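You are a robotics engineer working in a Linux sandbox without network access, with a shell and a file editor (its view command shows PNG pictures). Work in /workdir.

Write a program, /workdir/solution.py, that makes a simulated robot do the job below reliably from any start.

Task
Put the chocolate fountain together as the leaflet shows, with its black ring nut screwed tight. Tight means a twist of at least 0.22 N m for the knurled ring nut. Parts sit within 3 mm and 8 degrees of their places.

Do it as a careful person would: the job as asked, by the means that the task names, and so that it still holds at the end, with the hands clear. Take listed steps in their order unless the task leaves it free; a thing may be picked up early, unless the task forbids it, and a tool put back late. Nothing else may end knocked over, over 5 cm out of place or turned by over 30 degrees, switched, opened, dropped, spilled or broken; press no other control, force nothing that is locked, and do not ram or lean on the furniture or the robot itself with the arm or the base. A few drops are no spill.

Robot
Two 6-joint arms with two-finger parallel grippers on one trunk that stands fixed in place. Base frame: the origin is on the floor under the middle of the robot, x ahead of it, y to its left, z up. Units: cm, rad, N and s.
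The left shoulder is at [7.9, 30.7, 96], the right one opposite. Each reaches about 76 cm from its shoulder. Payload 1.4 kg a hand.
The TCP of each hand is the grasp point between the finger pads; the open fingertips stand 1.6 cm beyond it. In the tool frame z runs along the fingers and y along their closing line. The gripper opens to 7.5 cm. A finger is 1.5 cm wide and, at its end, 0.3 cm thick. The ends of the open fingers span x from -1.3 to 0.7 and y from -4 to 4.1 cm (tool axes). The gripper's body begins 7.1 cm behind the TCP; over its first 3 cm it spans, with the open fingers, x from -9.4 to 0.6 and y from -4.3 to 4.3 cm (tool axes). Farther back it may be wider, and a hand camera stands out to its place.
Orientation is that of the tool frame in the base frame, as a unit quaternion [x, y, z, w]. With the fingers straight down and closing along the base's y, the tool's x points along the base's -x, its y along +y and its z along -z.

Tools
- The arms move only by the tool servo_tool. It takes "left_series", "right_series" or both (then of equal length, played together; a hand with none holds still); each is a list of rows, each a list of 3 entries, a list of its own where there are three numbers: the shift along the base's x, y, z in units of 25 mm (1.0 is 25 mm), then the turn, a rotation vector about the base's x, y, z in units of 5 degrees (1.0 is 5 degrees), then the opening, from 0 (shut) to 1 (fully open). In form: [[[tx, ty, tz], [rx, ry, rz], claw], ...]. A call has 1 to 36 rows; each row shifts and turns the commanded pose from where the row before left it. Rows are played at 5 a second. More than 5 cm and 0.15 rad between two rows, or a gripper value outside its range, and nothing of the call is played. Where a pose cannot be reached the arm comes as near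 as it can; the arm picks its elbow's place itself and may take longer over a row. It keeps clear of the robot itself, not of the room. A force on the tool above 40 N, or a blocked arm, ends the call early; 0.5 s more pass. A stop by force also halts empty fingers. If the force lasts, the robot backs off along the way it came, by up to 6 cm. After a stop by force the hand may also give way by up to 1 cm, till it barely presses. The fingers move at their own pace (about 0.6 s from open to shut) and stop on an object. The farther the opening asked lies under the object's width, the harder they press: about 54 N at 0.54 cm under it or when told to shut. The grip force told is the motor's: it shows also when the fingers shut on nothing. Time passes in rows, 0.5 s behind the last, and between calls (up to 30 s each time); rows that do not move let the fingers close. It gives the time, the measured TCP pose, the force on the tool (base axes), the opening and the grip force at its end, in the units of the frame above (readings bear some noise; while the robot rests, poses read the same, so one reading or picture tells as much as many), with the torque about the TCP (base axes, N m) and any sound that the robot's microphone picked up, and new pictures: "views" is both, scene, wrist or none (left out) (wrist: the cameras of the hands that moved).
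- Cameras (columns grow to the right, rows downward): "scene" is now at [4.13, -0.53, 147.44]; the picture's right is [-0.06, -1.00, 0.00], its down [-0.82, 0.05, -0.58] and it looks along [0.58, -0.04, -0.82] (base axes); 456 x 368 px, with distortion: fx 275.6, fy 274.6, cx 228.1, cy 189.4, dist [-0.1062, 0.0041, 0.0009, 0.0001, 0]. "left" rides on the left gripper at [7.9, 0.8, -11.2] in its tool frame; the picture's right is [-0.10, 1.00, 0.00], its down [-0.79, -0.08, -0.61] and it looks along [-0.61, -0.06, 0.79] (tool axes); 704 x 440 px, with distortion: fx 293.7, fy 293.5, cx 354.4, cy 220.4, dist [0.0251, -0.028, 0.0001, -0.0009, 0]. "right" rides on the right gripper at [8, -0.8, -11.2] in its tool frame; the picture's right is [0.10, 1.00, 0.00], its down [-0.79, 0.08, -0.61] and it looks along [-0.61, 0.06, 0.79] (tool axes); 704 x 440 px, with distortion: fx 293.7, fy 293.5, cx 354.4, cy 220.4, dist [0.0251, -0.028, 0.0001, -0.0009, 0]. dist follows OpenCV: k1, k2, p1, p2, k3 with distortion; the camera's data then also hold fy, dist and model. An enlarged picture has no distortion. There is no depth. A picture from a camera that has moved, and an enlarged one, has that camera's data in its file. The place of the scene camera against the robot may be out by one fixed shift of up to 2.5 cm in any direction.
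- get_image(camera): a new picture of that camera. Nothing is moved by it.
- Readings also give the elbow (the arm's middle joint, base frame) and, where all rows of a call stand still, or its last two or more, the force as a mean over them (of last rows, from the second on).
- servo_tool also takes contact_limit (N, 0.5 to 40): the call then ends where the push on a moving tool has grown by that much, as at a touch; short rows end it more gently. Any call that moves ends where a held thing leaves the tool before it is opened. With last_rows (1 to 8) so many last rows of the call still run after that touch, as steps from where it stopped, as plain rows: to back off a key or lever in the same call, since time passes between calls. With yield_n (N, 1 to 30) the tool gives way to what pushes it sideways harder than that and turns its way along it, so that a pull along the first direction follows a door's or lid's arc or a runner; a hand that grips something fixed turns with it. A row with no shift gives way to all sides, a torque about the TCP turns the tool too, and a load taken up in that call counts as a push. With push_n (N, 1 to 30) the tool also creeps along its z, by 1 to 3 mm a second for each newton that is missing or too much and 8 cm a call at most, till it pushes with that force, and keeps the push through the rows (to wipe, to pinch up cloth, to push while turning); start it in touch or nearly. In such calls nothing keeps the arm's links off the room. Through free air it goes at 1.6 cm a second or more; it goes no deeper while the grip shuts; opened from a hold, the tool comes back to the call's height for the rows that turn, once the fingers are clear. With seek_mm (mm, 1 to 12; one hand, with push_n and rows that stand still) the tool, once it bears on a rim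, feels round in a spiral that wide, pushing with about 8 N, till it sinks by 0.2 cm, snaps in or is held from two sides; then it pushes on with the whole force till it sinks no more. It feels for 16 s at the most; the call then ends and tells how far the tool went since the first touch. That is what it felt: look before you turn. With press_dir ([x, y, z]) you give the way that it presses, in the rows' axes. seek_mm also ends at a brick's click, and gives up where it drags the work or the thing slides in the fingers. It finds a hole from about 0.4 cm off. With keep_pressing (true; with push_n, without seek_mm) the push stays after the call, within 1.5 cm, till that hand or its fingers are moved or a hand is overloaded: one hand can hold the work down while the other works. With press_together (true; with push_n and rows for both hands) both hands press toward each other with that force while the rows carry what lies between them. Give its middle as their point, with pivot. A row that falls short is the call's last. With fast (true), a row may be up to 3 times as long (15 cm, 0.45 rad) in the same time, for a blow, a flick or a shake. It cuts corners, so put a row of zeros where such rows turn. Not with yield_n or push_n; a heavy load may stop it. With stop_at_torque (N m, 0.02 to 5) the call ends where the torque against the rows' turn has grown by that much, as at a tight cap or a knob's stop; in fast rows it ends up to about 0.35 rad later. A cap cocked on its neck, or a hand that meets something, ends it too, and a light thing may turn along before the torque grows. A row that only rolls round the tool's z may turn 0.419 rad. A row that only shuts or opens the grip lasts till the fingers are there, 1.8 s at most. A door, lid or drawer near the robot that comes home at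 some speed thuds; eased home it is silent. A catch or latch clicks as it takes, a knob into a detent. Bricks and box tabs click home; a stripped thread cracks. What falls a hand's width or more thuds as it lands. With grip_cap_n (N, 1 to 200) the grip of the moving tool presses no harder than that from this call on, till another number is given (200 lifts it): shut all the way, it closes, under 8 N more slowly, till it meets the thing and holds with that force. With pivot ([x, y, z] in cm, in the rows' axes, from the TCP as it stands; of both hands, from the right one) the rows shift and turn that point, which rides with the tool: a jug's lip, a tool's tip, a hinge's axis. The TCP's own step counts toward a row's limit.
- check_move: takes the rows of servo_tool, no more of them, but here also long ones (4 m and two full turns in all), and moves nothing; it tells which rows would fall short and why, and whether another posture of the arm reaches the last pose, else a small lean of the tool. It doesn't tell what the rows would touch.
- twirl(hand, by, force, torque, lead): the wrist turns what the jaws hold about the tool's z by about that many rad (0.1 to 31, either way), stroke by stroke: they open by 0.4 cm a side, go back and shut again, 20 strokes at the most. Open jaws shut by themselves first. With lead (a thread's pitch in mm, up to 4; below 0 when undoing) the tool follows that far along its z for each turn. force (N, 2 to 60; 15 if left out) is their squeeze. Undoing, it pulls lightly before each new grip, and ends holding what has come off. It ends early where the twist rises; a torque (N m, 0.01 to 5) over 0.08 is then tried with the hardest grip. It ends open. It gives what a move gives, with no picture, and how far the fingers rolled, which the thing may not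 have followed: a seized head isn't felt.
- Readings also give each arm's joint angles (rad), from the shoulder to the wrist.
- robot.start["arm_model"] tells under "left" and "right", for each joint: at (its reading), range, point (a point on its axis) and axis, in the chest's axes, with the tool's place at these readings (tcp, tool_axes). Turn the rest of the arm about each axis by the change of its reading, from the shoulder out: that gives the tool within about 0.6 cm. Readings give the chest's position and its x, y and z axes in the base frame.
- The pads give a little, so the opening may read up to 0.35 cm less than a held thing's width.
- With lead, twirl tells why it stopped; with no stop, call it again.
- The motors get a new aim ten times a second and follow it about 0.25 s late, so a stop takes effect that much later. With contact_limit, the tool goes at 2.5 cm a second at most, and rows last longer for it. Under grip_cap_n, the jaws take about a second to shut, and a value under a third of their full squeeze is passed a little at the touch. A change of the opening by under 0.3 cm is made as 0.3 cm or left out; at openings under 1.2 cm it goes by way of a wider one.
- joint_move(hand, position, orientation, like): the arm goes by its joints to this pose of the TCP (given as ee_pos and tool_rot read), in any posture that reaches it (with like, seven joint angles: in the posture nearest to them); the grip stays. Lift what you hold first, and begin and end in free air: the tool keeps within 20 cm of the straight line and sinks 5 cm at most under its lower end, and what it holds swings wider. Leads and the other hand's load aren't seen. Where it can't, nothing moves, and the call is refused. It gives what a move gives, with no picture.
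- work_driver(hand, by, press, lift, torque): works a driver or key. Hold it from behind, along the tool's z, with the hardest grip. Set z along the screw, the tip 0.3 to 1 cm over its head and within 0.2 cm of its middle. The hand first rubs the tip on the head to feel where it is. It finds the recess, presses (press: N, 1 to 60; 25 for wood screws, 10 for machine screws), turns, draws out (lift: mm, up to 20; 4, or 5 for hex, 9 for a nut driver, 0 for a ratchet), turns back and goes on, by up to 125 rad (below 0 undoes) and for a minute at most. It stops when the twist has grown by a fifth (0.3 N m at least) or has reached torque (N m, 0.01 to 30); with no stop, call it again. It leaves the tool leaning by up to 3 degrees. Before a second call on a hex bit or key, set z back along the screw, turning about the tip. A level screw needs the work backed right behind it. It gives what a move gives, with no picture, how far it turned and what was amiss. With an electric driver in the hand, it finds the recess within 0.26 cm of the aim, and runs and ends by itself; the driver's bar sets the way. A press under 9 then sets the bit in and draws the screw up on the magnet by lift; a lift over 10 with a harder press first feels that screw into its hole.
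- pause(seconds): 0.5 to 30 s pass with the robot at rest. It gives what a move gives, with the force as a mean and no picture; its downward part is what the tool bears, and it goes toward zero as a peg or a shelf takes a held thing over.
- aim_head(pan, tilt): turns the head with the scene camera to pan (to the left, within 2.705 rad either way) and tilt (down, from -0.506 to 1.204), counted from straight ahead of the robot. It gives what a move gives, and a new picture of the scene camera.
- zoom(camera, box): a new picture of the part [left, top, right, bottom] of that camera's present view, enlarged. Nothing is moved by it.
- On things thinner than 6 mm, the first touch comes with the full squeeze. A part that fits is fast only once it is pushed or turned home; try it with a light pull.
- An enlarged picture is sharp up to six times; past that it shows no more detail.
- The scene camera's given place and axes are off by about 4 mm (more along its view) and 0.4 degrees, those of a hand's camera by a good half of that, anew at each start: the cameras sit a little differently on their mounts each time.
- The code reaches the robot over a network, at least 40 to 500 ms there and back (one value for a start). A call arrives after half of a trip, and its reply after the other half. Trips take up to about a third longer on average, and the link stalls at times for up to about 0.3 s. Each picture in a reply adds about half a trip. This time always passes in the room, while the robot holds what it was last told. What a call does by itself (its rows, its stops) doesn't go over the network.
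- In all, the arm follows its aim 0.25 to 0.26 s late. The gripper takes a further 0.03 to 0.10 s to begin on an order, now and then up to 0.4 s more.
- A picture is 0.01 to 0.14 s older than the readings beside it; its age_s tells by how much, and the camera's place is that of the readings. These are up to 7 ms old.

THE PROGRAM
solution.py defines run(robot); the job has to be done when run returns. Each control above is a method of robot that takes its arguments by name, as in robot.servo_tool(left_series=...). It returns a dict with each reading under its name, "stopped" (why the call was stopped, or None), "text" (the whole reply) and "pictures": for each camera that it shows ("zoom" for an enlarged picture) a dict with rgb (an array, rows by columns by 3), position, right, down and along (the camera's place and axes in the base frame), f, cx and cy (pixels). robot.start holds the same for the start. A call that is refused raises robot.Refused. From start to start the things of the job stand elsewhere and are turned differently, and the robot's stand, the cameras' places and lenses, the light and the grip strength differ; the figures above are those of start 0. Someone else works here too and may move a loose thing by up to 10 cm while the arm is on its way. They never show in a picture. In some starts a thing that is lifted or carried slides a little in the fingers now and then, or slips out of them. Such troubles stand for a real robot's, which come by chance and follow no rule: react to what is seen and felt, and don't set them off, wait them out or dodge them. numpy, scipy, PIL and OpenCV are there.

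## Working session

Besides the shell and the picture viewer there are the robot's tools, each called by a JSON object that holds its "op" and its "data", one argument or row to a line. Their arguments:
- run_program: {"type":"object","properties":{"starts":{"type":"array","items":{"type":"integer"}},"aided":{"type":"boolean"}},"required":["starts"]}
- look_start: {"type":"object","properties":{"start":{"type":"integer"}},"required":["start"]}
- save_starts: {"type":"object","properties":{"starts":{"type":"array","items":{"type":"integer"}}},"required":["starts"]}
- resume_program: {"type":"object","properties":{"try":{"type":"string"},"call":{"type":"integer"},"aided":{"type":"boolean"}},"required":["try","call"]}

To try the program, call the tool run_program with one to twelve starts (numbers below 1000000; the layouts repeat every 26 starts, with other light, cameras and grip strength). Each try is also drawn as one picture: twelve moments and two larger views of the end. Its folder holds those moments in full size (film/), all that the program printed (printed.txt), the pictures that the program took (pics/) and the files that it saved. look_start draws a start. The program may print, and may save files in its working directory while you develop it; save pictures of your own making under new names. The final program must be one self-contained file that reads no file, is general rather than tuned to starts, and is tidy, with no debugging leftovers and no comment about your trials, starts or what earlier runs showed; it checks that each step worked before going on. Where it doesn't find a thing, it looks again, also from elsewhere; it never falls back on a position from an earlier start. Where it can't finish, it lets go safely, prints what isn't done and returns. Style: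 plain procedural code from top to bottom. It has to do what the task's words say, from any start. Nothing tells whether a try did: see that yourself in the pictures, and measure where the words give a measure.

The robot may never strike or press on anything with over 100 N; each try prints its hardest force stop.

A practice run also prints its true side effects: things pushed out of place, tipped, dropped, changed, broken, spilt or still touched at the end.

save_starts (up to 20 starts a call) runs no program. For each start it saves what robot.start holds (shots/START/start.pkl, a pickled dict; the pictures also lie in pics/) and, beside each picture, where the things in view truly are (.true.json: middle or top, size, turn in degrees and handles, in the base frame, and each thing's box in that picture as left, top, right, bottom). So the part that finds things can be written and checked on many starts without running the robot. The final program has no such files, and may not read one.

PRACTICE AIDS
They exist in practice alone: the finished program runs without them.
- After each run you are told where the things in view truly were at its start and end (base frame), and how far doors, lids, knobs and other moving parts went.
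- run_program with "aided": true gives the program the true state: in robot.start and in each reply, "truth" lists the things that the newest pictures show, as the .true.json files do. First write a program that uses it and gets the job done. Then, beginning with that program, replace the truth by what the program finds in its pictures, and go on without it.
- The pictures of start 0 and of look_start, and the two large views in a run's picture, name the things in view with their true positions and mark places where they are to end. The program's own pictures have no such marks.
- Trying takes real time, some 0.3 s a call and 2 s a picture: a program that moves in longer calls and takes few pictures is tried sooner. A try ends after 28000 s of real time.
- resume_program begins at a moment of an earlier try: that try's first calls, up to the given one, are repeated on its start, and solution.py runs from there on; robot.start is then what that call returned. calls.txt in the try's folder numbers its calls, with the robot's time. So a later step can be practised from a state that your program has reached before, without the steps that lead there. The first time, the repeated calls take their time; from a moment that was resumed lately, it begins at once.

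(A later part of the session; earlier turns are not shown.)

```bash
cd /workdir && cat src/f_find.py src/g_plan.py src/z_dev.py
```

```text
# ---------------------------------------------------------------- searching the table

# The tilt of each part's axis when it lies on its side.
LYING = {"auger": 1.57, "column": 1.61, "large tier": 2.38, "medium tier": 2.21, "small tier": 2.0, "crown": 1.33}


def leans(tilt, count):
    return [turn(tilt * way) for way in ring(np.arange(count) * 2 * np.pi / count)]


def stances(name, effort):
    """Ways a part may rest, the more the greater the effort: upright, propped on the edge of a board, fallen over."""
    tall = HEIGHT[name] > 8
    propped = [] if tall else leans(0.18, 6) + leans(0.36, 12) if effort else leans(0.27, 6) * (name != "basin")
    fallen = leans(np.pi, 1) + leans(LYING.get(name, 2.9), 48 if tall else 18) if effort > 1 else []
    return [np.eye(3)] + propped + fallen


def spots_near(middle, radius):
    """A grid of places within reach of an arm."""
    spots = [middle + (x, y, 0) for x in ladder(radius, 6) for y in ladder(radius, 6) if np.hypot(x, y) < radius + 3]
    return np.array([spot for spot in spots
                     if spot[0] > 17 and min(np.hypot(*(spot - shoulder(hand))[:2]) for hand in HANDS) < 80])


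def survey(job, camera, spots):
    """Enlarged views that together show what stands on these spots."""
    lens, eye, views = job.lens[camera], eye_of(job, camera), []
    low, high = project(lens, spots - (7, 0, 0), eye), project(lens, spots + (4, 0, 16), eye)
    full = np.array(lens["mask"].shape[::-1])
    pixels = np.clip(np.concatenate([low, high, low + 20, low - 20]), 0, full)
    size, first, last = full / (3 if camera == "scene" else 1.6), pixels.min(0), pixels.max(0)
    counts = np.ceil(np.maximum(last - first - size, 0) / (0.62 * size)).astype(int) + 1
    for x in np.linspace(first[0], last[0] - size[0], counts[0]):
        for y in np.linspace(first[1], last[1] - size[1], counts[1]):
            views.append(enlarge(job, camera, np.clip((x, y), 0, full - size), size))
    return views


def best_view(views, point):
    return min(views, key=lambda view: np.abs(project(view, point) / view["mask"].shape[::-1] - 0.5).max())


def resting(name, rotation, spot):
    """The pose of a part that has this rotation, its middle over the spot and its lowest point level with it."""
    place = -HEIGHT[name] / 2 * rotation[:, 2]
    return spot + place - outline(name, (place, rotation))[:, 2].min() * UP, rotation


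def at_level(name, pose, eye, level):
    """The pose moved along the line of sight till the part's lowest point lies at the level."""
    sight = on_axis(pose, HEIGHT[name] / 2) - eye
    return shifted(pose, sight * (level - outline(name, pose)[:, 2].min()) / sight[2])


def vague(name, pose):
    lean = 0.015 if HEIGHT[name] > 8 and stands(pose) else 0.07
    return doubt(0.5, 0.6, lean, 1.2 if name in PATTERNED else 0.003, HEIGHT[name] / 2)


def leave_loose(job, name, pose):
    put(job, name, None, pose, vague(name, pose))


def overlaps(job, name, pose, eye):
    """Whether a part at this pose would stand where another is known to be."""
    sight = unit(on_axis(pose, HEIGHT[name] / 2) - eye)
    core = on_axis(pose, HEIGHT[name] / 2) + np.linspace(-2, 2, 5)[:, None] * sight
    return any(np.hypot(*inward(where, core)[:, :2].T).min() < 0.8 * max(RADIUS[name], RADIUS[other])
               and -2 < inward(where, core[2])[2] < HEIGHT[other] + 2
               for other, where in surroundings(job, name).items())


def candidates(name, views, spots, effort):
    """The likeliest poses of a part that rests near the spots, best first, each with its score."""
    hits, guesses = [], [resting(name, rotation, 0 * UP) for rotation in stances(name, effort)]
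    for spot in spots:
        for guess in (shifted(guess, spot) for guess in guesses):
            view = best_view(views, on_axis(guess, HEIGHT[name] / 2))
            score, pose = slide(name, guess, view, {}, 3.6, 2 if RADIUS[name] < 4.5 and effort < 2 else 3)
            hits.append((score, at_level(name, pose, view["pose"][0], spot[2])))
    picked = []
    for _, pose in sorted(hits, key=lambda hit: -hit[0])[:2000]:
        if len(picked) < (5, 20, 30)[effort] and all(np.linalg.norm(pose[0] - other[0]) > 2.5 or
                                                     pose[1][:, 2] @ other[1][:, 2] < 0.7 for other in picked):
            picked.append(pose)
    hits = []
    for pose in picked:
        match = locate(name, pose, best_view(views, on_axis(pose, HEIGHT[name] / 2)), {}, vague(name, pose))
        hits.append((min(match["score"], (3 if stands(match["pose"]) else 1.3) * match["worst"]), match["pose"]))
    return sorted((hit for hit in hits if hit[0] > 0.25), key=lambda hit: -hit[0])


def confirm(job, camera, name, pose):
    """See from near whether a loose part is at about this pose. If not, it is forgotten."""
    leave_loose(job, name, pose)
    if not look(job, camera, [name], least=0.36):
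        forget(job, name)


def search(job, camera, spots):
    """Look for the missing parts near the spots, the surest first. One that was fumbled may lie any way up."""
    views = survey(job, camera, spots)
    for efforts in ((0, 2), (1,)):
        hits = [(score - 0.06 * sum(np.linalg.norm(pose[0] - place) < 2 for place in job.failed_at), name, pose)
                for name in SEAT if name not in job.anchor for effort in efforts if effort < 2 or name == job.fumbled
                for score, pose in candidates(name, views, spots, effort)]
        note(job, "hits", *["%s %.2f (%.0f,%.0f t%.0f)" % (n[:5], s, *p[0][:2], np.degrees(angle(p[1][:, 2], UP))) for s, n, p in hits if s > 0.3][:12])  #dbg
        for _, name, pose in sorted(hits, key=lambda hit: -hit[0]):
            if name not in job.anchor and not overlaps(job, name, pose, views[0]["pose"][0]):
                confirm(job, camera, name, pose)


def base_in_sight(job):
    return bool({"base", "basin"} & set(look(job, "scene", assembly(job), least=0.36)))


def search_base(job, spots):
    """Look for the base near the spots, or for the basin once that covers it."""
    mark, rise = ("basin", SEAT["basin"][0]) if "basin" in assembly(job) else ("base", 0)
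    last = job.anchor.get("base")
    for _, pose in candidates(mark, survey(job, "scene", spots), spots + rise * UP, 0):
        note(job, "base hit %.2f" % _, np.round(pose[0], 1))  #dbg
        leave_loose(job, "base", raised(pose, -rise))
        if base_in_sight(job):
            job.table = job.table or pose_of(job, "base")[0][2]
            return True
        leave_loose(job, "base", last or pose)
    return False


def aim_head(job, pan, tilt):
    take_readings(job, job.robot.aim_head(pan=pan, tilt=tilt))
    job.lens["scene"] = make_view(job.reply["pictures"]["scene"])
    doubt_world(job, 0.4)


def glances(job, hands=()):
    """Yield the scene camera as the head stands and turned a few other ways, then the hands' cameras over the table."""
    yield "scene"
    pan, tilt = job.robot.start["head pan, tilt"]
    for left, down in ((0.3, 0), (-0.3, 0), (0, -0.25), (0, 0)):
        aim_head(job, pan + left, tilt + down)
        yield "scene"
    for hand in hands:
        for bearing in np.array([0.4, -0.3]) * SIDE[hand]:
            place = np.r_[(shoulder(hand) + 36 * ring(bearing))[:2], job.table + 30]
            tools = [(place, tool_axes(bearing - 0.3 * SIDE[hand], lean)) for lean in (0.2, 0.4, 0.6)]
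            travel(job, hand, within_reach(job, hand, tools))
            yield hand
        park(job, hand)


def find_base(job):
    """See that the base is where it was, else search for it."""
    if job.table:
        loosen(job, "base", 0.2, 0.02, 0.001)
        if base_in_sight(job):
            return
    middle = np.array([shoulder("left")[0] + 40, 0, job.table or shoulder("left")[2] - 22])
    spots = np.concatenate([spots_near(middle + level * UP, 42) for level in ([0] if job.table else ladder(12, 4))])
    if not any(search_base(job, spots) for _ in glances(job)):
        raise Trouble("the base is not to be seen")
    if "basin" not in assembly(job):
        job.spots += list(pose_of(job, "base")[0] + 5 * ring(np.arange(6) * np.pi / 3))


def find_parts(job, wanted):
    """See that the loose parts are where they were, else search the table for them."""
    last = {name: pose_of(job, name) for name in SEAT if name in job.anchor and job.parent[name] is None}
    for name, pose in last.items():
        if name != job.fumbled:
            confirm(job, "scene", name, pose)
            continue
        # It may have dropped into its seat.
        put(job, name, "base", (SEAT[name][0] * UP, np.eye(3)), doubt(0.05, 0.5, 0.02, 1.2 * (name in PATTERNED)))
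        if not look(job, "scene", [name], least=0.42):
            forget(job, name)
    for camera in glances(job, sorted(job.calibrated)):
        if SEAT.keys() - job.anchor.keys():
            search(job, camera, spots_near(np.array([shoulder("left")[0] + 40, 0, job.table + 0.5]), 70))
        if all(name in job.anchor or name != wanted and name in last for name in SEAT):
            break
    job.fumbled = None
    for hand in HANDS:
        park(job, hand)
    for name in last.keys() - job.anchor.keys() - {wanted}:
        leave_loose(job, name, last[name])
    if wanted not in job.anchor:
        raise Trouble(f"the {wanted} is not to be seen")


# ---------------------------------------------------------------- choosing a grip

# Height of the fingertips on the part, its width there, and the least, best and greatest tilt of the fingers.
GRIP = {"basin": (2.25, 0.3, (0.2, 0.35, 0.9)), "nut": (0.4, 5.7, (-0.45, 0.1, 0.85)),
        "auger": (13.6, 1.0, (0.3, 0.8, 1.5)), "column": (10.0, 3.5, (0.6, 1.0, 1.5)),
        "large tier": (2.45, 4.35, (0.5, 0.9, 1.1)), "medium tier": (2.45, 4.35, (0.4, 0.8, 1.1)),
        "small tier": (2.45, 4.35, (0.3, 0.8, 1.1)), "crown": (1.9, 5.5, (0.2, 0.7, 1.1))}
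ROCKS = ("basin", "crown")  # held by a slanting wall; the pads set the other parts square between them
# Height of each part on the base: in its seat, and where it first meets what it goes onto.
SEAT = {"basin": (6.2, 8.6), "nut": (6.59, 8.6), "auger": (6.2, 8.6), "column": (6.2, 21.9), "large tier": (10.4, 21.5),
        "medium tier": (13.6, 21.5), "small tier": (16.8, 21.5), "crown": (21.0, 22.4)}


def grip_pose(name, tilt, side):
    """The tool's pose in the frame of the part. The basin is held by its wall, on that side."""
    axes = turn([-0.075 * side, 0, 0]) @ tool_axes(0, tilt)
    tips = max(abs(np.cos(tilt)) + 0.8 * max(np.sin(tilt), 0), 0.8)
    height = 1.4 - tips if name == "crown" and abs(tilt) > 2 else GRIP[name][0] + tips
    return np.array([0, 8.7 * side, height]) - axes @ PAD, axes


def opening(name):
    return min(GRIP[name][1] + 2.6, 7.5)


def backed(tool, distance):
    return shifted(tool, -distance * tool[1][:, 2])


def entry(name):
    return SEAT[name][1] - SEAT[name][0]


def seat_pose(job, name):
    if "tier" in name or name == "crown":
        return raised(pose_of(job, "column"), SEAT[name][0] - SEAT["column"][0])
    return raised(pose_of(job, "base"), SEAT[name][0])


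def tool_for(pose, grip, heading):
    """The pose of a tool that points to the heading and, with this grip, has its part at the pose."""
    return compose(nudge(facing(pose, heading), np.r_[0, 0, 0, 0, 0, -heading_of(grip[1])]), grip)


def merit(job, hand, name, grip, pose, heading, rise, obstacles):
    """How well the hand can work on a part at the pose and up to rise above it: 2 at best, under 0 if it cannot."""
    tool = tool_for(pose, grip, heading)
    q, slack = read_joints(job, hand, tool)
    if slack > 0.06:
        slack = min(slack, *(read_joints(job, hand, other)[1] for other in (backed(tool, 4), shifted(tool, rise * UP))))
    if slack < 0.06:
        return slack - 1.06
    shape = hand_points(opening(name))
    points = np.concatenate([outward(tool, shape), outward(backed(tool, 4), shape)])
    lowest = min(outline(name, pose)[:, 2].min(), job.table + 1.5)
    room = min(clearance(points + 0.6 * UP * (inward(tool, points)[:, 2:] > -1), obstacles),
               body_clearance(job, points), 5 * (points[:, 2].min() - lowest) + 0.4,
               0.56 * (outward(tool, shape[shape[:, 2] < -5])[:, 2].min() - job.table) - 0.35)
    if room < 0.6:
        return room / 10 - 0.1
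    return max(min(slack / 0.35, 1) + min(room / 2, 1) - 0.15 * q[4] ** 2 - 0.05 * q[5] ** 2, 0.01)


def best_heading(job, hand, name, grip, pose, rise, obstacles):
    away = pose[0] - shoulder(hand)
    return max((merit(job, hand, name, grip, pose, heading, rise, obstacles), heading)
               for heading in np.arctan2(away[1], away[0]) + ladder(1.8, 0.2))


def grips_at(job, name, pose, rise, any_tilt=False):
    """Merit and heading of each grip (hand, tilt, side) that can work on a part at the pose and up to rise above it."""
    obstacles, found, (least, _, most) = surroundings(job, name), {}, GRIP[name][2]
    fingers, itself = hand_points(opening(name) - 0.8), {name: (0 * UP, np.eye(3))}
    for tilt in ladder(3.0, 0.135):
        for side in (1, -1) if name == "basin" else (0,):
            grip = grip_pose(name, tilt, side)
            if least <= tilt <= most or any_tilt and clearance(outward(grip, fingers), itself) > 0.3:
                for hand in HANDS:
                    found[hand, tilt, side] = best_heading(job, hand, name, grip, pose, rise, obstacles)
    return {grip: result for grip, result in found.items() if result[0] > 0}


def shared_grips(name, here, there):
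    """The grips that serve at both places, each with its worth."""
    return [(min(here[grip][0], there[grip][0]) + 0.2 * (here[grip][0] + there[grip][0])
             - 0.6 * min(abs(grip[1] - GRIP[name][2][1]), 1.5), grip) for grip in here if grip in there]


def rests(job, name, spots, may_lie):
    """Poses in which the part has room on the spots, each with a cost, the cheapest first."""
    obstacles, found, ways = surroundings(job, name), [], [(0, np.eye(3))]
    if may_lie:
        ways = [(2 * (name == "auger"), np.eye(3))] + [(1, way) for way in leans(LYING[name], 8)]
    for cost, pose in ((cost, resting(name, way, spot)) for spot in spots for cost, way in ways):
        room = min(clearance(outline(name, raised(pose, lift)), obstacles) for lift in (0, 3, 6, 9))
        if room > 2:
            found.append((cost - room / 20, pose))
    return sorted(found, key=lambda rest: rest[0])


def plan_way(job, name):
    """Hand, grip and heading to take a part with, and where to set it down for another grip if one will not do."""
    pose = pose_of(job, name)
    here, stops = grips_at(job, name, pose, 3, True), None
    goals = [(9, None, grips_at(job, name, seat_pose(job, name), entry(name) + 2))]
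    for _ in range(3):
        plans = [(min(worth, onward), grip, stop) for onward, stop, there in goals
                 for worth, grip in shared_grips(name, here, there)]
        if plans:
            _, (hand, tilt, side), stop = max(plans, key=lambda plan: plan[0])
            return hand, grip_pose(name, tilt, side), here[hand, tilt, side][1], stop
        if not here:
            break
        if stops is None:
            under = np.r_[on_axis(pose, HEIGHT[name] / 2)[:2], outline(name, pose)[:, 2].min()]
            spots = job.spots if stands(pose) else job.spots + [under]
            places = rests(job, name, spots, name == "auger" or name in LYING and not stands(pose))
            stops = [(cost, stop, grips_at(job, name, stop, 3, True)) for cost, stop in places]
        earlier = []
        for cost, stop, grips in stops:
            worths = [min(worth, onward) for onward, _, there in goals for worth, _ in shared_grips(name, grips, there)]
            if worths:
                earlier.append((max(worths) - cost, stop, grips))
        goals = earlier
    raise Trouble(f"no hand can bring the {name} to its seat")


import os, pickle, time, traceback
NAMES = {"fountain base": "base", "fountain basin": "basin", "knurled ring nut": "nut", "fountain auger": "auger", "fountain column": "column",
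         "large fountain tier": "large tier", "medium fountain tier": "medium tier", "small fountain tier": "small tier", "fountain crown": "crown"}
DBG = dict(n=0, moves=False, truth={})


LOG = []


def log(*words, end="\n"):
    with open("log.txt", "a") as f:
        f.write(" ".join(str(w) for w in words) + end)


def note(job, *words):
    log("%5.0f" % job.reply["time_s"], *words)
    if words[0] in ("TROUBLE", "FINAL"):
        print("%5.0f" % job.reply["time_s"], *words)


def note_step(job, hand, name, goal, tag=""):
    t = twist_to(facing(goal, 0), facing(pose_of(job, name), 0))
    note(job, "   step" + tag, np.round(t[:3], 2).tolist(), "%.1fdeg" % np.degrees(np.hypot(*t[3:5])), job.reply.get(hand + "_mean force"))


def summary(job):
    print("sim %.0f s, looks %d" % (job.reply["time_s"], DBG["n"]))


def note_move(job, hand, last, rows):
    DBG["calls"] = DBG.get("calls", 0) + 1
    if DBG["moves"] or job.reply["stopped"]:
        e = twist_to(last, job.read[hand])
        note(job, "   move", hand[0], rows, np.round(job.read[hand][0] - last[0], 2), np.round(np.degrees(e[3:]), 1), job.reply[hand + "_contact_force"], job.reply["stopped"] or "")
    for line in job.reply["text"].split("\n"):
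        if not line.startswith(("time_s", "left_", "right_", "chest", "head", "left joints", "right joints")) and line.strip():
            note(job, "   TEXT", line[:200])


def note_grip(job, name, grip):
    real = invert(local_pose(job, name))
    real = compose(facing((np.zeros(3), np.eye(3)), heading_of(grip[1]) - heading_of(real[1])), real)
    note(job, "in hand", np.round(real[0] - grip[0], 2), np.round(np.degrees(turn_vector(real[1] @ grip[1].T)), 1))


def note_match(job, camera, name, view, match, others, ok):
    if not match["count"]:
        return
    key = id(view)
    if DBG.get("key") is not view:
        DBG["n"] += 1
        DBG["key"] = view
        im = (255 * (view["rgb"] / 255) ** 0.8).astype(np.uint8)[..., ::-1].copy()
        im[view["mask"] > 0] = im[view["mask"] > 0] * 0.75 + np.array([50, 0, 0])
        DBG["im"] = im
        os.makedirs("dbg", exist_ok=True)
        pickle.dump(dict(camera=camera, pose=view["pose"], focal=view["focal"], centre=view["centre"], rgb=cv2.imencode(".png", view["rgb"])[1], mask=cv2.imencode(".png", view["mask"])[1],
                         parts={n: pose_of(job, n) for n in job.anchor}, parent=dict(job.parent), name=name, guess=job.was, others=others), open("dbg/%03d.pkl" % DBG["n"], "wb"))
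        log("%5.0f" % job.reply["time_s"], "look %d %s:" % (DBG["n"], camera[0]), end="")
    else:
        log("          ", end="")
    for u in visible_edges(name, match["pose"], view, others, 8)[1]:
        cv2.circle(DBG["im"], (int(u[0] * 16), int(u[1] * 16)), 14, (0, 255, 0) if ok else (0, 0, 255), -1, cv2.LINE_AA, 4)
    os.makedirs("dbg", exist_ok=True)
    cv2.imwrite("dbg/%03d.jpg" % DBG["n"], DBG["im"])
    t = twist_to(job.was, match["pose"])
    log(" %s s%.2f n%d odd%.1f d%.2f %.1fdeg %s" % (name[:5], match["score"], match["count"], job.odd, np.linalg.norm(t[:3]), np.degrees(np.linalg.norm(t[3:5])), "" if ok else "REJECTED"))


def check_found(job):
    T = {NAMES[t["name"]]: t for t in job.robot.get_image(camera="scene").get("truth", []) if t["name"] in NAMES}
    E = {n: on_axis(pose_of(job, n), HEIGHT[n] / 2) - T[n]["centre"] for n in T if n in job.anchor}
    if E:
        m = np.median(list(E.values()), 0)
        note(job, "FOUND off", np.round(m, 1), *["%s %.1f%s" % (n[:5], np.linalg.norm(e - m), "/t%.0f-%d" % (np.degrees(angle(pose_of(job, n)[1][:, 2], UP)), T[n]["tilt"]) if T[n]["tilt"] or angle(pose_of(job, n)[1][:, 2], UP) > .03 else "") for n, e in E.items()])


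def save(job, tag):
    d = dict(vars(job))
    d.pop("robot")
    d["lens"] = {k: {a: b for a, b in v.items() if a not in ("image", "rgb")} for k, v in d["lens"].items()}
    pickle.dump(d, open("job_%s.pkl" % tag.replace(" ", ""), "wb"))
    note(job, "SAVED", tag)


def load(robot, path):
    job = SimpleNamespace(robot=robot, **pickle.load(open(path, "rb")))
    if "left_ee_pos" in robot.start:
        take_readings(job, robot.start)
    job.fumbled = getattr(job, "fumbled", None)
    job.failed_at = getattr(job, "failed_at", [])
    job.spots = [s[0] if isinstance(s, tuple) else s for s in job.spots]
    job.seen_at = getattr(job, "seen_at", dict(job.joints))
    return job


def truths(job):
    out = {NAMES[t["name"]]: t for t in job.robot.get_image(camera="scene")["truth"] if t["name"] in NAMES}
    note(job, "TRUTH", *["%s %s t%s y%s" % (n[:5], t["centre"], t["tilt"], t["yaw"]) for n, t in out.items() if n == "base" or job.parent[n]])
    return out


def rep(job, hand, tag, name="nut"):
    note(job, tag, "h %.3f" % heading_of(pose_of(job, hand)[1]), np.round(inward(seat_pose(job, name), pose_of(job, name)[0]), 2), job.reply.get(hand + "_mean force", job.reply[hand + "_contact_force"]), job.reply[hand + "_torque"], job.width[hand])
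```

```bash
cd /workdir && cat src/h_steps.py
```

```text
# ---------------------------------------------------------------- taking a part

MARKS = ("base", "basin", "large tier", "medium tier", "small tier", "column")


def calibrate(job, hand):
    """Look at the base and the parts round it, to learn the errors of the arm."""
    job.cov[SLOT[hand], SLOT[hand]] += np.diag(ARM_ERROR ** 2)
    base = pose_of(job, "base")[0]
    away = unit((base - shoulder(hand)) * (1, 1, 0))
    marks = [name for name in MARKS if name in job.anchor]
    if "basin" in assembly(job):
        marks.remove("base")
    heading = np.arctan2(away[1], away[0])
    tools = [(base - short * away + 24 * UP, tool_axes(heading, 0.1 + short / 60)) for short in range(14, 44, 4)]
    for tool in [tool for tool in tools if read_joints(job, hand, tool)[1] > 0.25][:3:2]:
        travel(job, hand, tool)
        if look(job, hand, marks, least=0.4):
            job.calibrated.add(hand)
            break
    park(job, hand)
    find_base(job)
    if np.linalg.norm(pose_of(job, "base")[0] - base) > 1 or hand not in job.calibrated:
        job.calibrated.discard(hand)
        raise Trouble(f"the {hand} camera did not find the base where it was")


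def review(job, wanted):
    """With the arms out of the way, see where everything is, and make sure that the arms' errors are known."""
    for hand in HANDS:
        park(job, hand)
    find_base(job)
    if not any(held_by(job, hand) for hand in HANDS):
        find_parts(job, wanted)
        for hand in HANDS:
            if hand not in job.calibrated:
                calibrate(job, hand)


def holds(job, hand, name):
    return job.width[hand] > max(0.4 * GRIP[name][1], GRIP[name][1] - 1.6)


def grip_doubt(name, pose, slide, sideways, pitch):
    """Covariance of a held part's nudge, where it slides on the pads and pitches about the line between them."""
    back, roll = pose[1].T, 0.045 if name in ROCKS else 0.008
    lever = np.block([[back, back @ np.cross(np.eye(3), pose[0] - PAD).T], [0 * back, back]])
    return lever @ np.diag(np.square([slide, sideways, slide, roll, pitch, roll])) @ lever.T + doubt(0, 0, 0, 0.04)


def loosen_grip(job, name, slid):
    job.cov[SLOT[name], SLOT[name]] += slid ** 2 * grip_doubt(name, local_pose(job, name), 0.8, 0.15, 0.22)


def see_load(job, hand, name):
    """See how the held part lies in the fingers, in which it may have slid. Faint matches are tried last."""
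    known = job.cov[SLOT[name], SLOT[name]].copy()
    for camera, slid, least in ((hand, 0.1, 0.42), (hand, 0.5, 0.42), (hand, 0.1, 0.3), (hand, 0.5, 0.26),
                                ("scene", 0.4, 0.45), (hand, 1.3, 0.28)):
        job.cov[SLOT[name], SLOT[name]] = known
        loosen_grip(job, name, slid)
        if holds(job, hand, name) and look(job, camera, [name], least=least):
            return
    raise Trouble(f"the {name} is not in the fingers as it should be")


def see_part(job, hand, name):
    """See a part that is to be taken, which may have been pushed a little."""
    for moved, least in ((0.3, 0.42), (0.9, 0.28)):
        loosen(job, job.parent[name] or name, moved, moved ** 2 / 2, moved ** 2 / 40)
        if look(job, hand, [name], least=least):
            return
    raise Trouble(f"the {hand} camera does not find the {name}")


def reach_for(job, hand, name, grip, heading):
    """Bring the open fingers round a part, looking at it on the way."""
    job.claw[hand] = opening(name) / 7.5
    if HEIGHT[name] > 10 and stands(pose_of(job, name)):
        top = on_axis(pose_of(job, name), HEIGHT[name] + 3)
        travel(job, hand, within_reach(job, hand, [(top - back * ring(heading), tool_axes(heading, 0.3 + back / 40))
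                                                   for back in (12, 15, 18, 21, 24)]))
        see_part(job, hand, name)
    tool = tool_for(pose_of(job, name), grip, heading)
    travel(job, hand, within_reach(job, hand, [backed(tool, distance) for distance in (10, 7, 4)]))
    for distance, within in ((3, 0.25), (0, 0.12)):
        see_part(job, hand, name)
        settle(job, hand, backed(tool_for(pose_of(job, name), grip, heading), distance), within)


def lift_clear(job, hand, name):
    """Draw the held part up off the fountain, if it is on it."""
    seat = seat_pose(job, name)
    place = inward(seat, pose_of(job, name)[0])
    if np.hypot(*place[:2]) < 3 and place[2] < entry(name) + 1:
        tools = [shifted(pose_of(job, hand), (entry(name) + gap - place[2]) * seat[1][:, 2]) for gap in (1.8, 1.2, 0.6)]
        glide(job, hand, within_reach(job, hand, tools), pace=0.25)


def take(job, hand, name, grip, heading):
    """Grip a part and lift it."""
    note(job, "TAKE", name, hand, "tilt %.2f heading %.2f" % (angle(grip[1][:, 2], -UP), heading), np.round(pose_of(job, name)[0], 1))  #dbg
    reach_for(job, hand, name, grip, heading)
    pose = pose_of(job, name)
    set_claw(job, hand, 0)
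    note(job, "grip", job.width[hand], job.reply[hand + "_gripper_force"])  #dbg
    if not holds(job, hand, name):
        raise Trouble(f"the fingers missed the {name}")
    if job.parent[name] is None and name != "auger" and angle(pose[1][:, 2], UP) < 0.05:
        job.spots.append(pose[0])
    job.taken = pose_of(job, hand)
    held = compose(invert(job.taken), pose)
    if name not in ROCKS:
        square = swing(held[1][:, 2], held[1][:, 2] * (1, 0, 1))
        held = PAD + square @ (held[0] - PAD), square @ held[1]
    put(job, name, hand, held, grip_doubt(name, held, 0.18, 0.2, 0.04))
    glide(job, hand, shifted(job.taken, 3 * way_up(pose)))
    lift_clear(job, hand, name)
    see_load(job, hand, name)
    note_grip(job, name, grip)  #dbg


# ---------------------------------------------------------------- setting it down

def carry(job, hand, name, goal, rise):
    """Bring the held part upright over a goal, some way more than rise above it."""
    grip = invert(local_pose(job, name))
    worth, heading = best_heading(job, hand, name, grip, goal, rise + 2, surroundings(job))
    note(job, "carry merit %.2f heading %.2f" % (worth, heading))  #dbg
    if worth < -0.07:
        raise Trouble(f"the {name} cannot be set down as it is held")
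    travel(job, hand, within_reach(job, hand, [tool_for(raised(goal, rise + gap), grip, heading) for gap in (4, 3, 2)]))


def see_seat(job, hand, name):
    """See how the held part stands to the fountain."""
    stack = assembly(job)
    for moved in (0.05, 0.7):
        loosen(job, "base", moved, moved / 5, 0.001)
        found = look(job, "scene", stack + [name]) + look(job, hand, [name] + stack, [name, stack[0]])
        if set(found) & set(stack):
            note(job, "off", np.round(inward(seat_pose(job, name), pose_of(job, name)[0]), 2))  #dbg
            return
    raise Trouble("the fountain is not where it was")


def height_over(job, name, goal):
    return (pose_of(job, name)[0] - goal[0]) @ way_up(goal)


def descend(job, hand, name, goal, floor, free):
    """Lower the held part toward a goal, steering it while it is higher than free.

    It stops at the height floor, or where it stays behind the command. Gives by how much it does.
    """
    lags = []
    while (height := height_over(job, name, goal)) > floor:
        tool = pose_of(job, hand)
        if height > free:
            centred = tool_for(raised(goal, height), invert(local_pose(job, name)), heading_of(tool[1]))
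            tool = nudge(tool, 0.6 * twist_to(tool, centred))
        step = 0.8 if 3.6 < height < entry(name) - 1.5 else 0.4
        glide(job, hand, shifted(tool, -step * way_up(goal)))
        lags.append(step - height + height_over(job, name, goal))
        note_step(job, hand, name, goal)  #dbg
        pressed = np.cumsum(lags[:-4:-1]).max()
        if pressed > (0.6 if len(lags) > 3 else 1.0) or sum(lags) > 3:
            return pressed
    return 0.0


def swivel(job, hand, pose, grip, first, last, step=0.135, shift=0.0, **options):
    """Swing the hand round a part's axis from one heading to another, while that axis moves by the shift."""
    shares = np.linspace(0, 1, int(np.ceil(abs(last - first) / step + 1e-6)) + 1)
    tools = [tool_for(shifted(pose, share * shift), grip, first + share * (last - first)) for share in shares]
    aims = [reading(job, hand, tool) for tool in tools]
    return play(job, hand, aims[1:], start=aims[0], **options)


def swing_range(job, hand, name, grip, pose, heading, span):
    """The headings, counter-clockwise end first, between which the hand can swing round a part."""
    obstacles, ends = surroundings(job, name), []
    for way in (0.1, -0.1):
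        end = heading
        while abs(end - heading) < span - 0.05 and merit(job, hand, name, grip, pose, end + way, 1, obstacles) > 0.5:
            end += way
        ends.append(end)
    return ends


def meet_pin(job, hand, goal):
    """Turn the pressing auger to and fro till it sinks onto its six-sided pin."""
    height, heading = height_over(job, "auger", goal), heading_of(pose_of(job, hand)[1])
    pose, grip, now = raised(goal, height), invert(local_pose(job, "auger")), heading
    for end in swing_range(job, hand, "auger", grip, pose, heading, 0.7):
        while abs(end - now) > 0.05 and height_over(job, "auger", goal) > height - 0.3:
            swivel(job, hand, pose, grip, now, now := now + 0.1 * np.sign(end - now), 0.06)
            note_step(job, hand, "auger", goal, "w")  #dbg


def wiggle(job, hand):
    """Circle the pressing hand ever wider, so that a caught edge slips free."""
    spiral = np.linspace(0.15, 0.5, 18)[:, None] * ring(np.arange(18) * np.pi / 4)
    play(job, hand, [shifted(job.read[hand], shift) for shift in spiral] + [job.read[hand]])


def press_home(job, hand, name, goal, free, enough):
    """Lower the held part till it bears, and work it down while it is higher than enough. Tells whether it is down."""
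    for _ in range(12):
        pressed = descend(job, hand, name, goal, -1.5, free)
        height = height_over(job, name, goal)
        if name == "auger" and enough < height < 1.75:
            meet_pin(job, hand, goal)
        elif name != "nut" and height > enough:
            wiggle(job, hand)
            note_step(job, hand, name, goal, "wiggle")  #dbg
        # Take the push off, but leave what the joints' friction needs if the part is on its way again.
        sunk = height - height_over(job, name, goal)
        glide(job, hand, shifted(pose_of(job, hand), max(pressed - sunk - 0.5 * (sunk > 0.25), 0) * way_up(goal)))
        if name == "nut" and height > enough:
            play(job, hand, [], 3, push_n=7, seek_mm=4, press_dir=list(-goal[1][:, 2]))
            note_step(job, hand, name, goal, "seek")  #dbg
            level = pose_of(job, name)[0], goal[1]
            glide(job, hand, tool_for(level, invert(local_pose(job, name)), heading_of(pose_of(job, hand)[1])))
        sank = height_over(job, name, goal) < height - 0.25
        note(job, "pressed %.2f at %.2f" % (pressed, height), "sank" if sank else "", job.reply.get(hand + "_mean force"))  #dbg
        if not sank:
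            break
    return height_over(job, name, goal) < enough


def insert(job, hand, name):
    """Put the held part onto the fountain; the nut as far as its thread."""
    carry(job, hand, name, seat_pose(job, name), entry(name))
    grip = invert(local_pose(job, name))  #dbg
    see_load(job, hand, name)
    note_grip(job, name, grip)  #dbg
    for part in {"auger", "column"} & set(assembly(job)):
        loosen(job, part, 0.01, 0.01, 0.008)
    free = {"auger": 2.1, "column": 2.6}.get(name, entry(name) + 0.1)
    enough = {"nut": 1.35, "column": 2.7}.get(name, 0.7)  # the column slides into the neck by itself
    for _ in range(4):
        see_seat(job, hand, name)
        seat = seat_pose(job, name)
        hover = raised(seat, min(height_over(job, name, seat), entry(name) + 2.5))
        settle(job, hand, tool_for(hover, invert(local_pose(job, name)), heading_of(pose_of(job, hand)[1])), 0.3)
        descend(job, hand, name, seat, entry(name) + 1.2, free)
        see_seat(job, hand, name)
        if press_home(job, hand, name, seat_pose(job, name), free, enough):
            return
        lift_clear(job, hand, name)
        loosen_grip(job, name, 0.4)
        see_load(job, hand, name)
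    raise Trouble(f"the {name} does not go down to its seat")


def back_off(job, hand):
    tool = pose_of(job, hand)
    tools = [backed(tool, distance) for distance in (5, 4, 3)] + [shifted(tool, 3 * UP)]
    glide(job, hand, within_reach(job, hand, tools))


def release(job, hand, name):
    """Leave the held part on the fountain."""
    pose = compose(invert(pose_of(job, "base")), pose_of(job, name))
    fall = max(pose[0][2] - SEAT[name][0], 0) * (name == "column")
    set_claw(job, hand, opening(name))
    settled = (pose[0][2] - 0.8 * fall) * UP, swing(pose[1][:, 2], UP) @ pose[1]
    put(job, name, "base", settled, doubt(0.04, 0.3 + 0.3 * fall, 0.015, 0.05))
    back_off(job, hand)


def in_seat(job, name):
    """Whether a part sits upright in its seat; the nut, on its thread."""
    off = twist_to(facing(seat_pose(job, name), 0), facing(pose_of(job, name), 0))
    note(job, "SEATED" if job.parent[name] == "base" else "loose", name, np.round(off[:3], 2), "%.1f deg" % np.degrees(np.hypot(*off[3:5])))  #dbg
    return (job.parent[name] == "base" and off[2] < {"nut": 1.3, "column": 0.5}.get(name, 0.3)
            and np.hypot(*off[:2]) < 0.25 and np.hypot(*off[3:5]) < 0.12)


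def set_aside(job, hand, name, poses):
    """Set the held part down in the first of these poses that the hand can serve."""
    grip, obstacles = invert(local_pose(job, name)), surroundings(job)
    goal = next((pose for pose in poses if best_heading(job, hand, name, grip, pose, 2, obstacles)[0] > -0.07), None)
    if goal is None:
        raise Trouble(f"no room to set the {name} down")
    note(job, "ASIDE", np.round(goal[0], 1), np.round(goal[1][:, 2], 2))  #dbg
    carry(job, hand, name, goal, 0)
    press_home(job, hand, name, goal, 1.0, np.inf)
    pose = pose_of(job, name)
    set_claw(job, hand, opening(name))
    leave_loose(job, name, pose)
    job.fumbled = None if stands(goal) else name
    back_off(job, hand)


def fetch(job, name):
    """Take a part with a grip that can seat it, by way of the table if need be. Gives the hand."""
    for _ in range(4):
        if job.parent[name] in HANDS:
            return job.parent[name]
        hand, grip, heading, stop = plan_way(job, name)
        take(job, hand, name, grip, heading)
        if stop:
            set_aside(job, hand, name, [stop])
            review(job, name)
    raise Trouble(f"the {name} does not stay as it is set down")


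def mount(job, name):
    """Put a part on the fountain, and see from near and from afar that it sits in its seat."""
    found = []
    if not in_seat(job, name):
        hand = fetch(job, name)
        insert(job, hand, name)
        release(job, hand, name)
        loosen(job, "base", 0.15, 0.02, 0.001)
        found = look(job, hand, assembly(job), [name])
        park(job, hand)
    loosen(job, name, 0.01, 0.1, 0.005)
    if name not in found + look(job, "scene", assembly(job)[::-1], [name, "basin"]):
        leave_loose(job, name, pose_of(job, name))
        raise Trouble(f"the {name} is not to be seen in its seat")
    if not in_seat(job, name):
        raise Trouble(f"the {name} is not in its seat")
    if name != "nut":
        pose = local_pose(job, name)
        put(job, name, "base", (np.r_[pose[0][:2], SEAT[name][0]], pose[1]), doubt(0.04, 0.04, 0.008, 0.05))


# ---------------------------------------------------------------- the ring nut

STIFF = 0.18  # N m beyond the joints' friction, at which a stroke stops
TIGHT = 0.40  # N m as read: the 0.22 that is asked, the joints' friction and a margin


def see_nut(job, hand):
    """See the nut on its thread between the open fingers. Gives its pose."""
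    put(job, "nut", "base", (local_pose(job, "nut")[0][2] * UP, np.eye(3)), doubt(0.03, 0.1, 0.015, 0.5))
    for moved in (0.1, 0.5):
        loosen(job, "base", moved, 0.02, 0.001)
        if "nut" in look(job, hand, ["nut", "base"], ["nut"]):
            return raised(pose_of(job, "base"), local_pose(job, "nut")[0][2])
    raise Trouble("the nut is not to be seen on its thread")


def grip_nut(job, hand, grip, heading, wander=0.0):
    """Let the nut go, swing the hand to the heading and grip again.

    The arm's errors make its circle wander, which would drag the base. Gives the shift that mends the stroke back.
    """
    set_claw(job, hand, opening("nut"))
    pose, start = see_nut(job, hand), heading_of(pose_of(job, hand)[1])
    centred = reading(job, hand, tool_for(pose, grip, start))[0]
    swivel(job, hand, pose, grip, start, heading, shift=-wander)
    pose = see_nut(job, hand)
    settle(job, hand, tool_for(pose, grip, heading), 0.15)
    set_claw(job, hand, 0)
    return (centred - reading(job, hand, tool_for(pose, grip, start))[0]) * (1, 1, 0)


def turn_nut(job, hand, grip, first, last, push, step, shift):
    """Turn the gripped nut under a light push. Tells whether the whole stroke was made."""
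    pose = raised(pose_of(job, "base"), local_pose(job, "nut")[0][2])
    glide(job, hand, shifted(pose_of(job, hand), -push * UP), still=0)
    whole = swivel(job, hand, pose, grip, first, last, step, shift, stop_at_torque=STIFF if last < first else 1.0)
    rep(job, hand, "turn z %.2f lean %.1f" % (local_pose(job, "nut")[0][2] - SEAT["nut"][0], np.degrees(angle(local_pose(job, "nut")[1][:, 2], UP))))  #dbg
    if whole:
        glide(job, hand, shifted(pose_of(job, hand), push * UP), still=0)
    return whole


def tighten(job, hand, grip, heading):
    """Turn the gripped nut on in small steps till the twist reads tight, pushing ever harder so that the base stays."""
    pose, push, twists = raised(pose_of(job, "base"), SEAT["nut"][0]), 0.0, [0.0]
    while len(twists) < 16 and sum(twist > TIGHT for twist in twists) < 2:
        more = 0.7 if not push else 0.12 * (0.2 < twists[-1] < TIGHT)
        glide(job, hand, shifted(pose_of(job, hand), -more * UP), still=0)
        swivel(job, hand, pose, grip, heading, heading := heading - (0.005 if twists[-1] > TIGHT else 0.02))
        twists.append(job.reply[hand + "_torque"][2])
        push += more
    note(job, "TWISTS", twists, "push %.1f" % push, job.reply[hand + "_mean force"])  #dbg
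    glide(job, hand, shifted(pose_of(job, hand), push * UP))
    return sum(twist > TIGHT for twist in twists) > 1


def screw_nut(job, name):
    """Turn the nut down its thread, stroke by stroke, till it bears the full twist in its seat."""
    grips = grips_at(job, name, pose_of(job, name), 3)
    if not grips:
        raise Trouble("no hand can turn the nut")
    hand, tilt, side = max(shared_grips(name, grips, grips))[1]
    grip, heading = grip_pose(name, tilt, side), grips[hand, tilt, side][1]
    reach_for(job, hand, name, grip, heading)
    first, last = swing_range(job, hand, name, grip, pose_of(job, name), heading, 1.4)
    note(job, "SCREW", hand, "tilt %.2f range %.2f %.2f" % (angle(grip[1][:, 2], -UP), first, last))  #dbg
    swivel(job, hand, pose_of(job, name), grip, heading, last)
    middle, stops, wander = (first + last) / 2 + 0.15, 0, 0.0
    for _ in range(int(120 / max(first - last, 1))):
        wander = grip_nut(job, hand, grip, first, wander)
        height = height_over(job, name, seat_pose(job, name))
        note(job, "shift", np.round(wander[:2], 2))  #dbg
        if turn_nut(job, hand, grip, first, last, 0.3, 0.135 if height > 0.12 else 0.05, wander):
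            continue
        stops, wander = stops + 1, 0.0
        if height > 0.25 and stops % 2 == 0:
            # Stiff while it is still high: it is cocked, so undo it and begin anew.
            for _ in range(int(42 * max(1 - height, 0) / (first - last)) + 1):
                turn_nut(job, hand, grip, last, first, 0.0, 0.135, grip_nut(job, hand, grip, last))
        elif height <= 0.25:
            grip_nut(job, hand, grip, middle)
            if height_over(job, name, seat_pose(job, name)) < 0.15 and tighten(job, hand, grip, middle):
                set_claw(job, hand, opening(name))
                return back_off(job, hand)
        if stops > 5:
            break
    raise Trouble("the nut does not come tight")


# ---------------------------------------------------------------- the whole job

def free_hand(job, hand, name, keep):
    """After trouble, get a hand clear. A part that it still holds stays in it, or with keep false is set down."""
    if held_by(job, hand) and holds(job, hand, name):
        try:
            lift_clear(job, hand, name)
        except Trouble:
            return release(job, hand, name)
        if not keep:
            set_aside(job, hand, name, [pose for _, pose in rests(job, name, job.spots, name in LYING)])
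    elif np.linalg.norm(pose_of(job, hand)[0] - park_pose(hand)[0]) > 8:
        if held_by(job, hand):
            leave_loose(job, name, (np.r_[pose_of(job, name)[0][:2], job.table], np.eye(3)))
        job.calibrated.discard(hand)
        set_claw(job, hand, opening(name))
        if clearance(outward(pose_of(job, hand), hand_points(job.width[hand])), surroundings(job)) < 2.5:
            back_off(job, hand)


def recover(job, name, keep):
    """Get the hands clear, and trust no longer where a loose part was thought to be."""
    if name in job.anchor and job.parent[name] is None:
        job.failed_at.append(pose_of(job, name)[0])
    for hand in HANDS:
        free_hand(job, hand, name, keep)
    if job.parent.get(name) is None:
        job.fumbled = name


def persist(job, step, name):
    """Do a step; where it goes wrong, look round and try again."""
    for attempt in range(8):
        try:
            if attempt:
                recover(job, name, attempt % 2)
            review(job, name)
            return step(job, name)
        except (Trouble, job.robot.Refused) as trouble:
            print(f"{name}: {trouble}")
            note(job, "TROUBLE", traceback.format_exc()[-600:] if not isinstance(trouble, Trouble) else "")  #dbg
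    raise Trouble(f"giving up on the {name}")


def inspect(job, name):
    """With the hands away, see that the finished fountain stands whole."""
    for part in assembly(job)[:-2]:
        loosen(job, part, 0.02, 0.2, 0.01)
    found = look(job, "scene", assembly(job), [name])
    note(job, "FINAL", *["%s %.2f" % (n[:5], height_over(job, n, seat_pose(job, n))) for n in SEAT])  #dbg
    for part in SEAT:
        if not in_seat(job, part) or part == name and name not in found:
            raise Trouble(f"the {part} is not to be seen in its seat")


def run(robot):
    job = new_job(robot)
    steps = [(f"put the {name} on", mount, name) for name in SEAT]
    steps.insert(2, ("screw the nut tight", screw_nut, "nut"))
    steps.append(("check the finished fountain", inspect, "crown"))
    try:
        unfold(job)
        while steps:
            save(job, "%d" % len(steps))  #dbg
            persist(job, *steps[0][1:])
            steps.pop(0)
        print("The fountain is together and its nut is tight.")
    except (Trouble, robot.Refused) as trouble:
        print(f"Stopped, {trouble}. Not done: " + ", ".join(words for words, _, _ in steps))
        for hand in HANDS if job.table else ():
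            try:
                free_hand(job, hand, steps[0][2], False)
                park(job, hand)
            except (Trouble, robot.Refused) as trouble:
                print(f"The {hand} hand is not clear: {trouble}")
    summary(job)  #dbg
```

```bash
cd /workdir && for d in runs/031_start*; do echo == $d; grep -n -m 14 -E "hits|nut s|FOUND" $d/log.txt | head -8 | cut -c1-330; done
```

```text
== runs/031_start10
4:    8 hits basin 0.77 (55,55 t0) nut 0.48 (58,38 t0) nut 0.39 (81,3 t15) auger 0.48 (53,-18 t0) colum 0.57 (73,-20 t0) large 0.59 (65,-2 t7) large 0.58 (65,-2 t8) large 0.30 (36,-19 t1) mediu 0.64 (40,-6 t1) mediu 0.30 (36,-19 t1) small 0.53 (36,-18 t0) crown 0.67 (41,45 t0)
12:    8 look 9 s: nut s0.51 n152 odd0.8 d0.67 0.3deg 
13:    8 hits
75:  119 look 25 s: nut s0.50 n152 odd0.6 d0.46 0.1deg 
85:  127 look 32 l: nut s0.57 n284 odd0.6 d0.32 0.1deg 
86:  129 look 33 l: nut s0.55 n395 odd1.0 d0.28 0.1deg 
88:  134 look 34 l: nut s0.57 n355 odd0.6 d0.11 0.1deg 
92:  139 look 35 l: nut s0.59 n356 odd0.1 d0.01 0.0deg 
== runs/031_start36
4:    9 hits basin 0.80 (56,55 t1) nut 0.44 (58,38 t1) nut 0.36 (81,1 t15) auger 0.51 (53,-18 t0) colum 0.56 (73,-21 t1) colum 0.31 (25,-28 t1) large 0.56 (65,-2 t7) large 0.44 (64,-3 t9) large 0.31 (36,-19 t0) mediu 0.63 (40,-6 t0) mediu 0.30 (36,-19 t1) small 0.49 (36,-19 t1)
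12:    9 look 9 s: nut s0.51 n156 odd1.3 d1.01 0.3deg 
13:    9 hits
76:  144 look 25 s: nut s0.49 n156 odd0.8 d0.65 0.1deg 
86:  156 look 32 l: nut s0.51 n284 odd0.8 d0.38 0.1deg 
87:  159 look 33 l: nut s0.50 n396 odd0.9 d0.22 0.2deg 
89:  168 look 34 l: nut s0.53 n359 odd2.8 d0.56 0.3deg 
93:  173 look 35 l: nut s0.55 n360 odd0.4 d0.03 0.1deg 
== runs/031_start37
4:    9 hits basin 0.75 (57,37 t0) basin 0.45 (58,38 t1) nut 0.39 (79,3 t15) nut 0.38 (37,37 t1) nut 0.34 (79,18 t12) auger 0.51 (51,-21 t0) colum 0.56 (76,-19 t0) colum 0.30 (24,-29 t0) large 0.61 (63,-8 t0) large 0.50 (62,-8 t3) mediu 0.58 (36,-2 t9) mediu 0.32 (41,-17 t1)
12:    9 look 9 s: nut s0.28 n137 odd0.0 d0.62 5.4deg REJECTED
13:    9 look 10 s: nut s0.45 n166 odd1.5 d1.06 1.6deg 
14:    9 hits
80:  116 look 28 s: nut s0.45 n166 odd0.7 d0.54 0.2deg 
90:  122 look 35 l: nut s0.44 n275 odd1.5 d0.74 0.1deg 
91:  125 look 36 l: nut s0.42 n392 odd0.9 d0.17 0.1deg 
93:  132 look 37 l: nut s0.50 n368 odd0.5 d0.06 0.2deg 
== runs/031_start38
4:    9 hits basin 0.78 (52,37 t0) basin 0.38 (52,38 t3) nut 0.45 (31,28 t17) nut 0.38 (73,9 t20) auger 0.51 (47,-24 t0) colum 0.49 (68,-21 t1) large 0.47 (59,-8 t7) large 0.46 (59,-8 t8) mediu 0.57 (33,-23 t0) crown 0.46 (31,47 t1) crown 0.37 (74,8 t13)
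11:    9 look 8 s: nut s0.53 n187 odd0.7 d0.48 0.6deg 
13:    9 hits
17:   70 hits
19:   70 hits
83:  169 look 29 s: nut s0.53 n196 odd0.2 d0.14 0.1deg 
93:  180 look 36 l: nut s0.48 n278 odd2.4 d1.12 0.8deg 
94:  184 look 37 l: nut s0.50 n392 odd1.0 d0.17 0.2deg 
== runs/031_start52
4:    7 hits basin 0.81 (59,28 t0) basin 0.80 (59,28 t0) nut 0.40 (81,-19 t14) nut 0.30 (40,20 t15) auger 0.43 (58,-39 t0) colum 0.45 (77,-36 t0) large 0.58 (63,-22 t0) large 0.38 (62,-22 t4) mediu 0.58 (44,-27 t1) small 0.45 (40,-42 t11) small 0.32 (56,27 t1) crown 0.55 (45,37 t1)
12:    7 look 9 s: nut s0.30 n128 odd0.0 d0.43 6.9deg REJECTED
13:    7 look 10 s: nut s0.45 n169 odd3.8 d0.85 14.8deg 
14:    7 hits
48:   84 look 20 s: nut s0.45 n170 odd0.6 d0.43 0.5deg 
55:   84 hits basin 0.81 (59,27 t0) basin 0.81 (59,27 t0) basin 0.51 (60,27 t180) basin 0.33 (59,27 t176) basin 0.30 (57,26 t174)
57:   84 hits
77:  137 look 35 s: nut s0.46 n170 odd0.3 d0.21 0.0deg 
== runs/031_start55
4:    8 hits basin 0.76 (47,31 t0) basin 0.76 (47,31 t0) nut 0.31 (72,-9 t17) nut 0.30 (27,26 t19) auger 0.46 (44,-34 t0) colum 0.45 (58,-7 t0) large 0.62 (54,-27 t1) large 0.46 (54,-27 t3) large 0.32 (36,7 t15) mediu 0.43 (28,-15 t14) mediu 0.34 (31,-33 t2) small 0.50 (32,-33 t1)
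12:    8 look 9 s: nut s0.31 n90 odd0.0 d0.89 9.7deg REJECTED
13:    8 look 10 s: nut s0.22 n172 odd0.0 d0.37 1.0deg REJECTED
14:    8 hits nut 0.32 (27,26 t23) nut 0.31 (83,11 t1) nut 0.31 (70,7 t6)
15:    8 look 11 s: nut s0.23 n183 odd0.0 d0.34 4.0deg REJECTED
16:    8 look 12 s: nut s0.25 n121 odd0.0 d0.16 0.3deg REJECTED
17:    8 look 13 s: nut s0.21 n139 odd0.0 d0.23 1.4deg REJECTED
18:    8 look 14 s: nut s0.22 n117 odd0.0 d0.51 7.1deg REJECTED
== runs/031_start56
4:   10 hits basin 0.83 (45,19 t0) basin 0.83 (45,19 t0) nut 0.47 (26,18 t20) nut 0.32 (72,-19 t17) nut 0.31 (68,-3 t9) auger 0.46 (42,-35 t0) colum 0.55 (61,-34 t0) large 0.58 (53,-21 t0) large 0.46 (53,-21 t2) mediu 0.59 (27,-22 t0) small 0.41 (31,-40 t13) crown 0.50 (30,40 t0)
10:   10 look 7 s: nut s0.43 n199 odd0.9 d0.20 3.6deg 
13:   10 hits
79:  155 look 27 s: nut s0.50 n190 odd2.7 d0.73 10.2deg 
89:  169 look 34 l: nut s0.46 n278 odd1.5 d0.52 0.8deg 
90:  172 look 35 l: nut s0.48 n385 odd1.0 d0.28 0.1deg 
92:  179 look 36 l: nut s0.39 n364 odd0.0 d0.24 0.3deg REJECTED
93:  179 look 37 l: nut s0.38 n367 odd0.0 d0.24 0.4deg REJECTED
== runs/031_start62
4:    7 hits basin 0.68 (54,54 t0) nut 0.45 (56,38 t0) nut 0.40 (79,0 t17) auger 0.48 (51,-19 t0) colum 0.54 (72,-21 t0) large 0.56 (63,-2 t7) large 0.40 (63,-2 t8) mediu 0.67 (38,-6 t1) small 0.54 (35,-19 t1) crown 0.57 (39,44 t0) crown 0.39 (79,1 t13) crown 0.32 (76,17 t16)
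12:    7 look 9 s: nut s0.51 n161 odd1.3 d1.00 0.3deg 
13:    7 hits
76:  110 look 25 s: nut s0.49 n161 odd0.8 d0.66 0.1deg 
86:  118 look 32 l: nut s0.44 n284 odd0.6 d0.30 0.1deg 
87:  122 look 33 l: nut s0.08 n403 odd0.0 d0.95 0.2deg REJECTED
88:  122 look 34 l: nut s0.11 n257 odd0.0 d3.81 1.7deg REJECTED
93:  130 look 36 s: nut s0.13 n134 odd0.0 d1.01 1.5deg REJECTED
```

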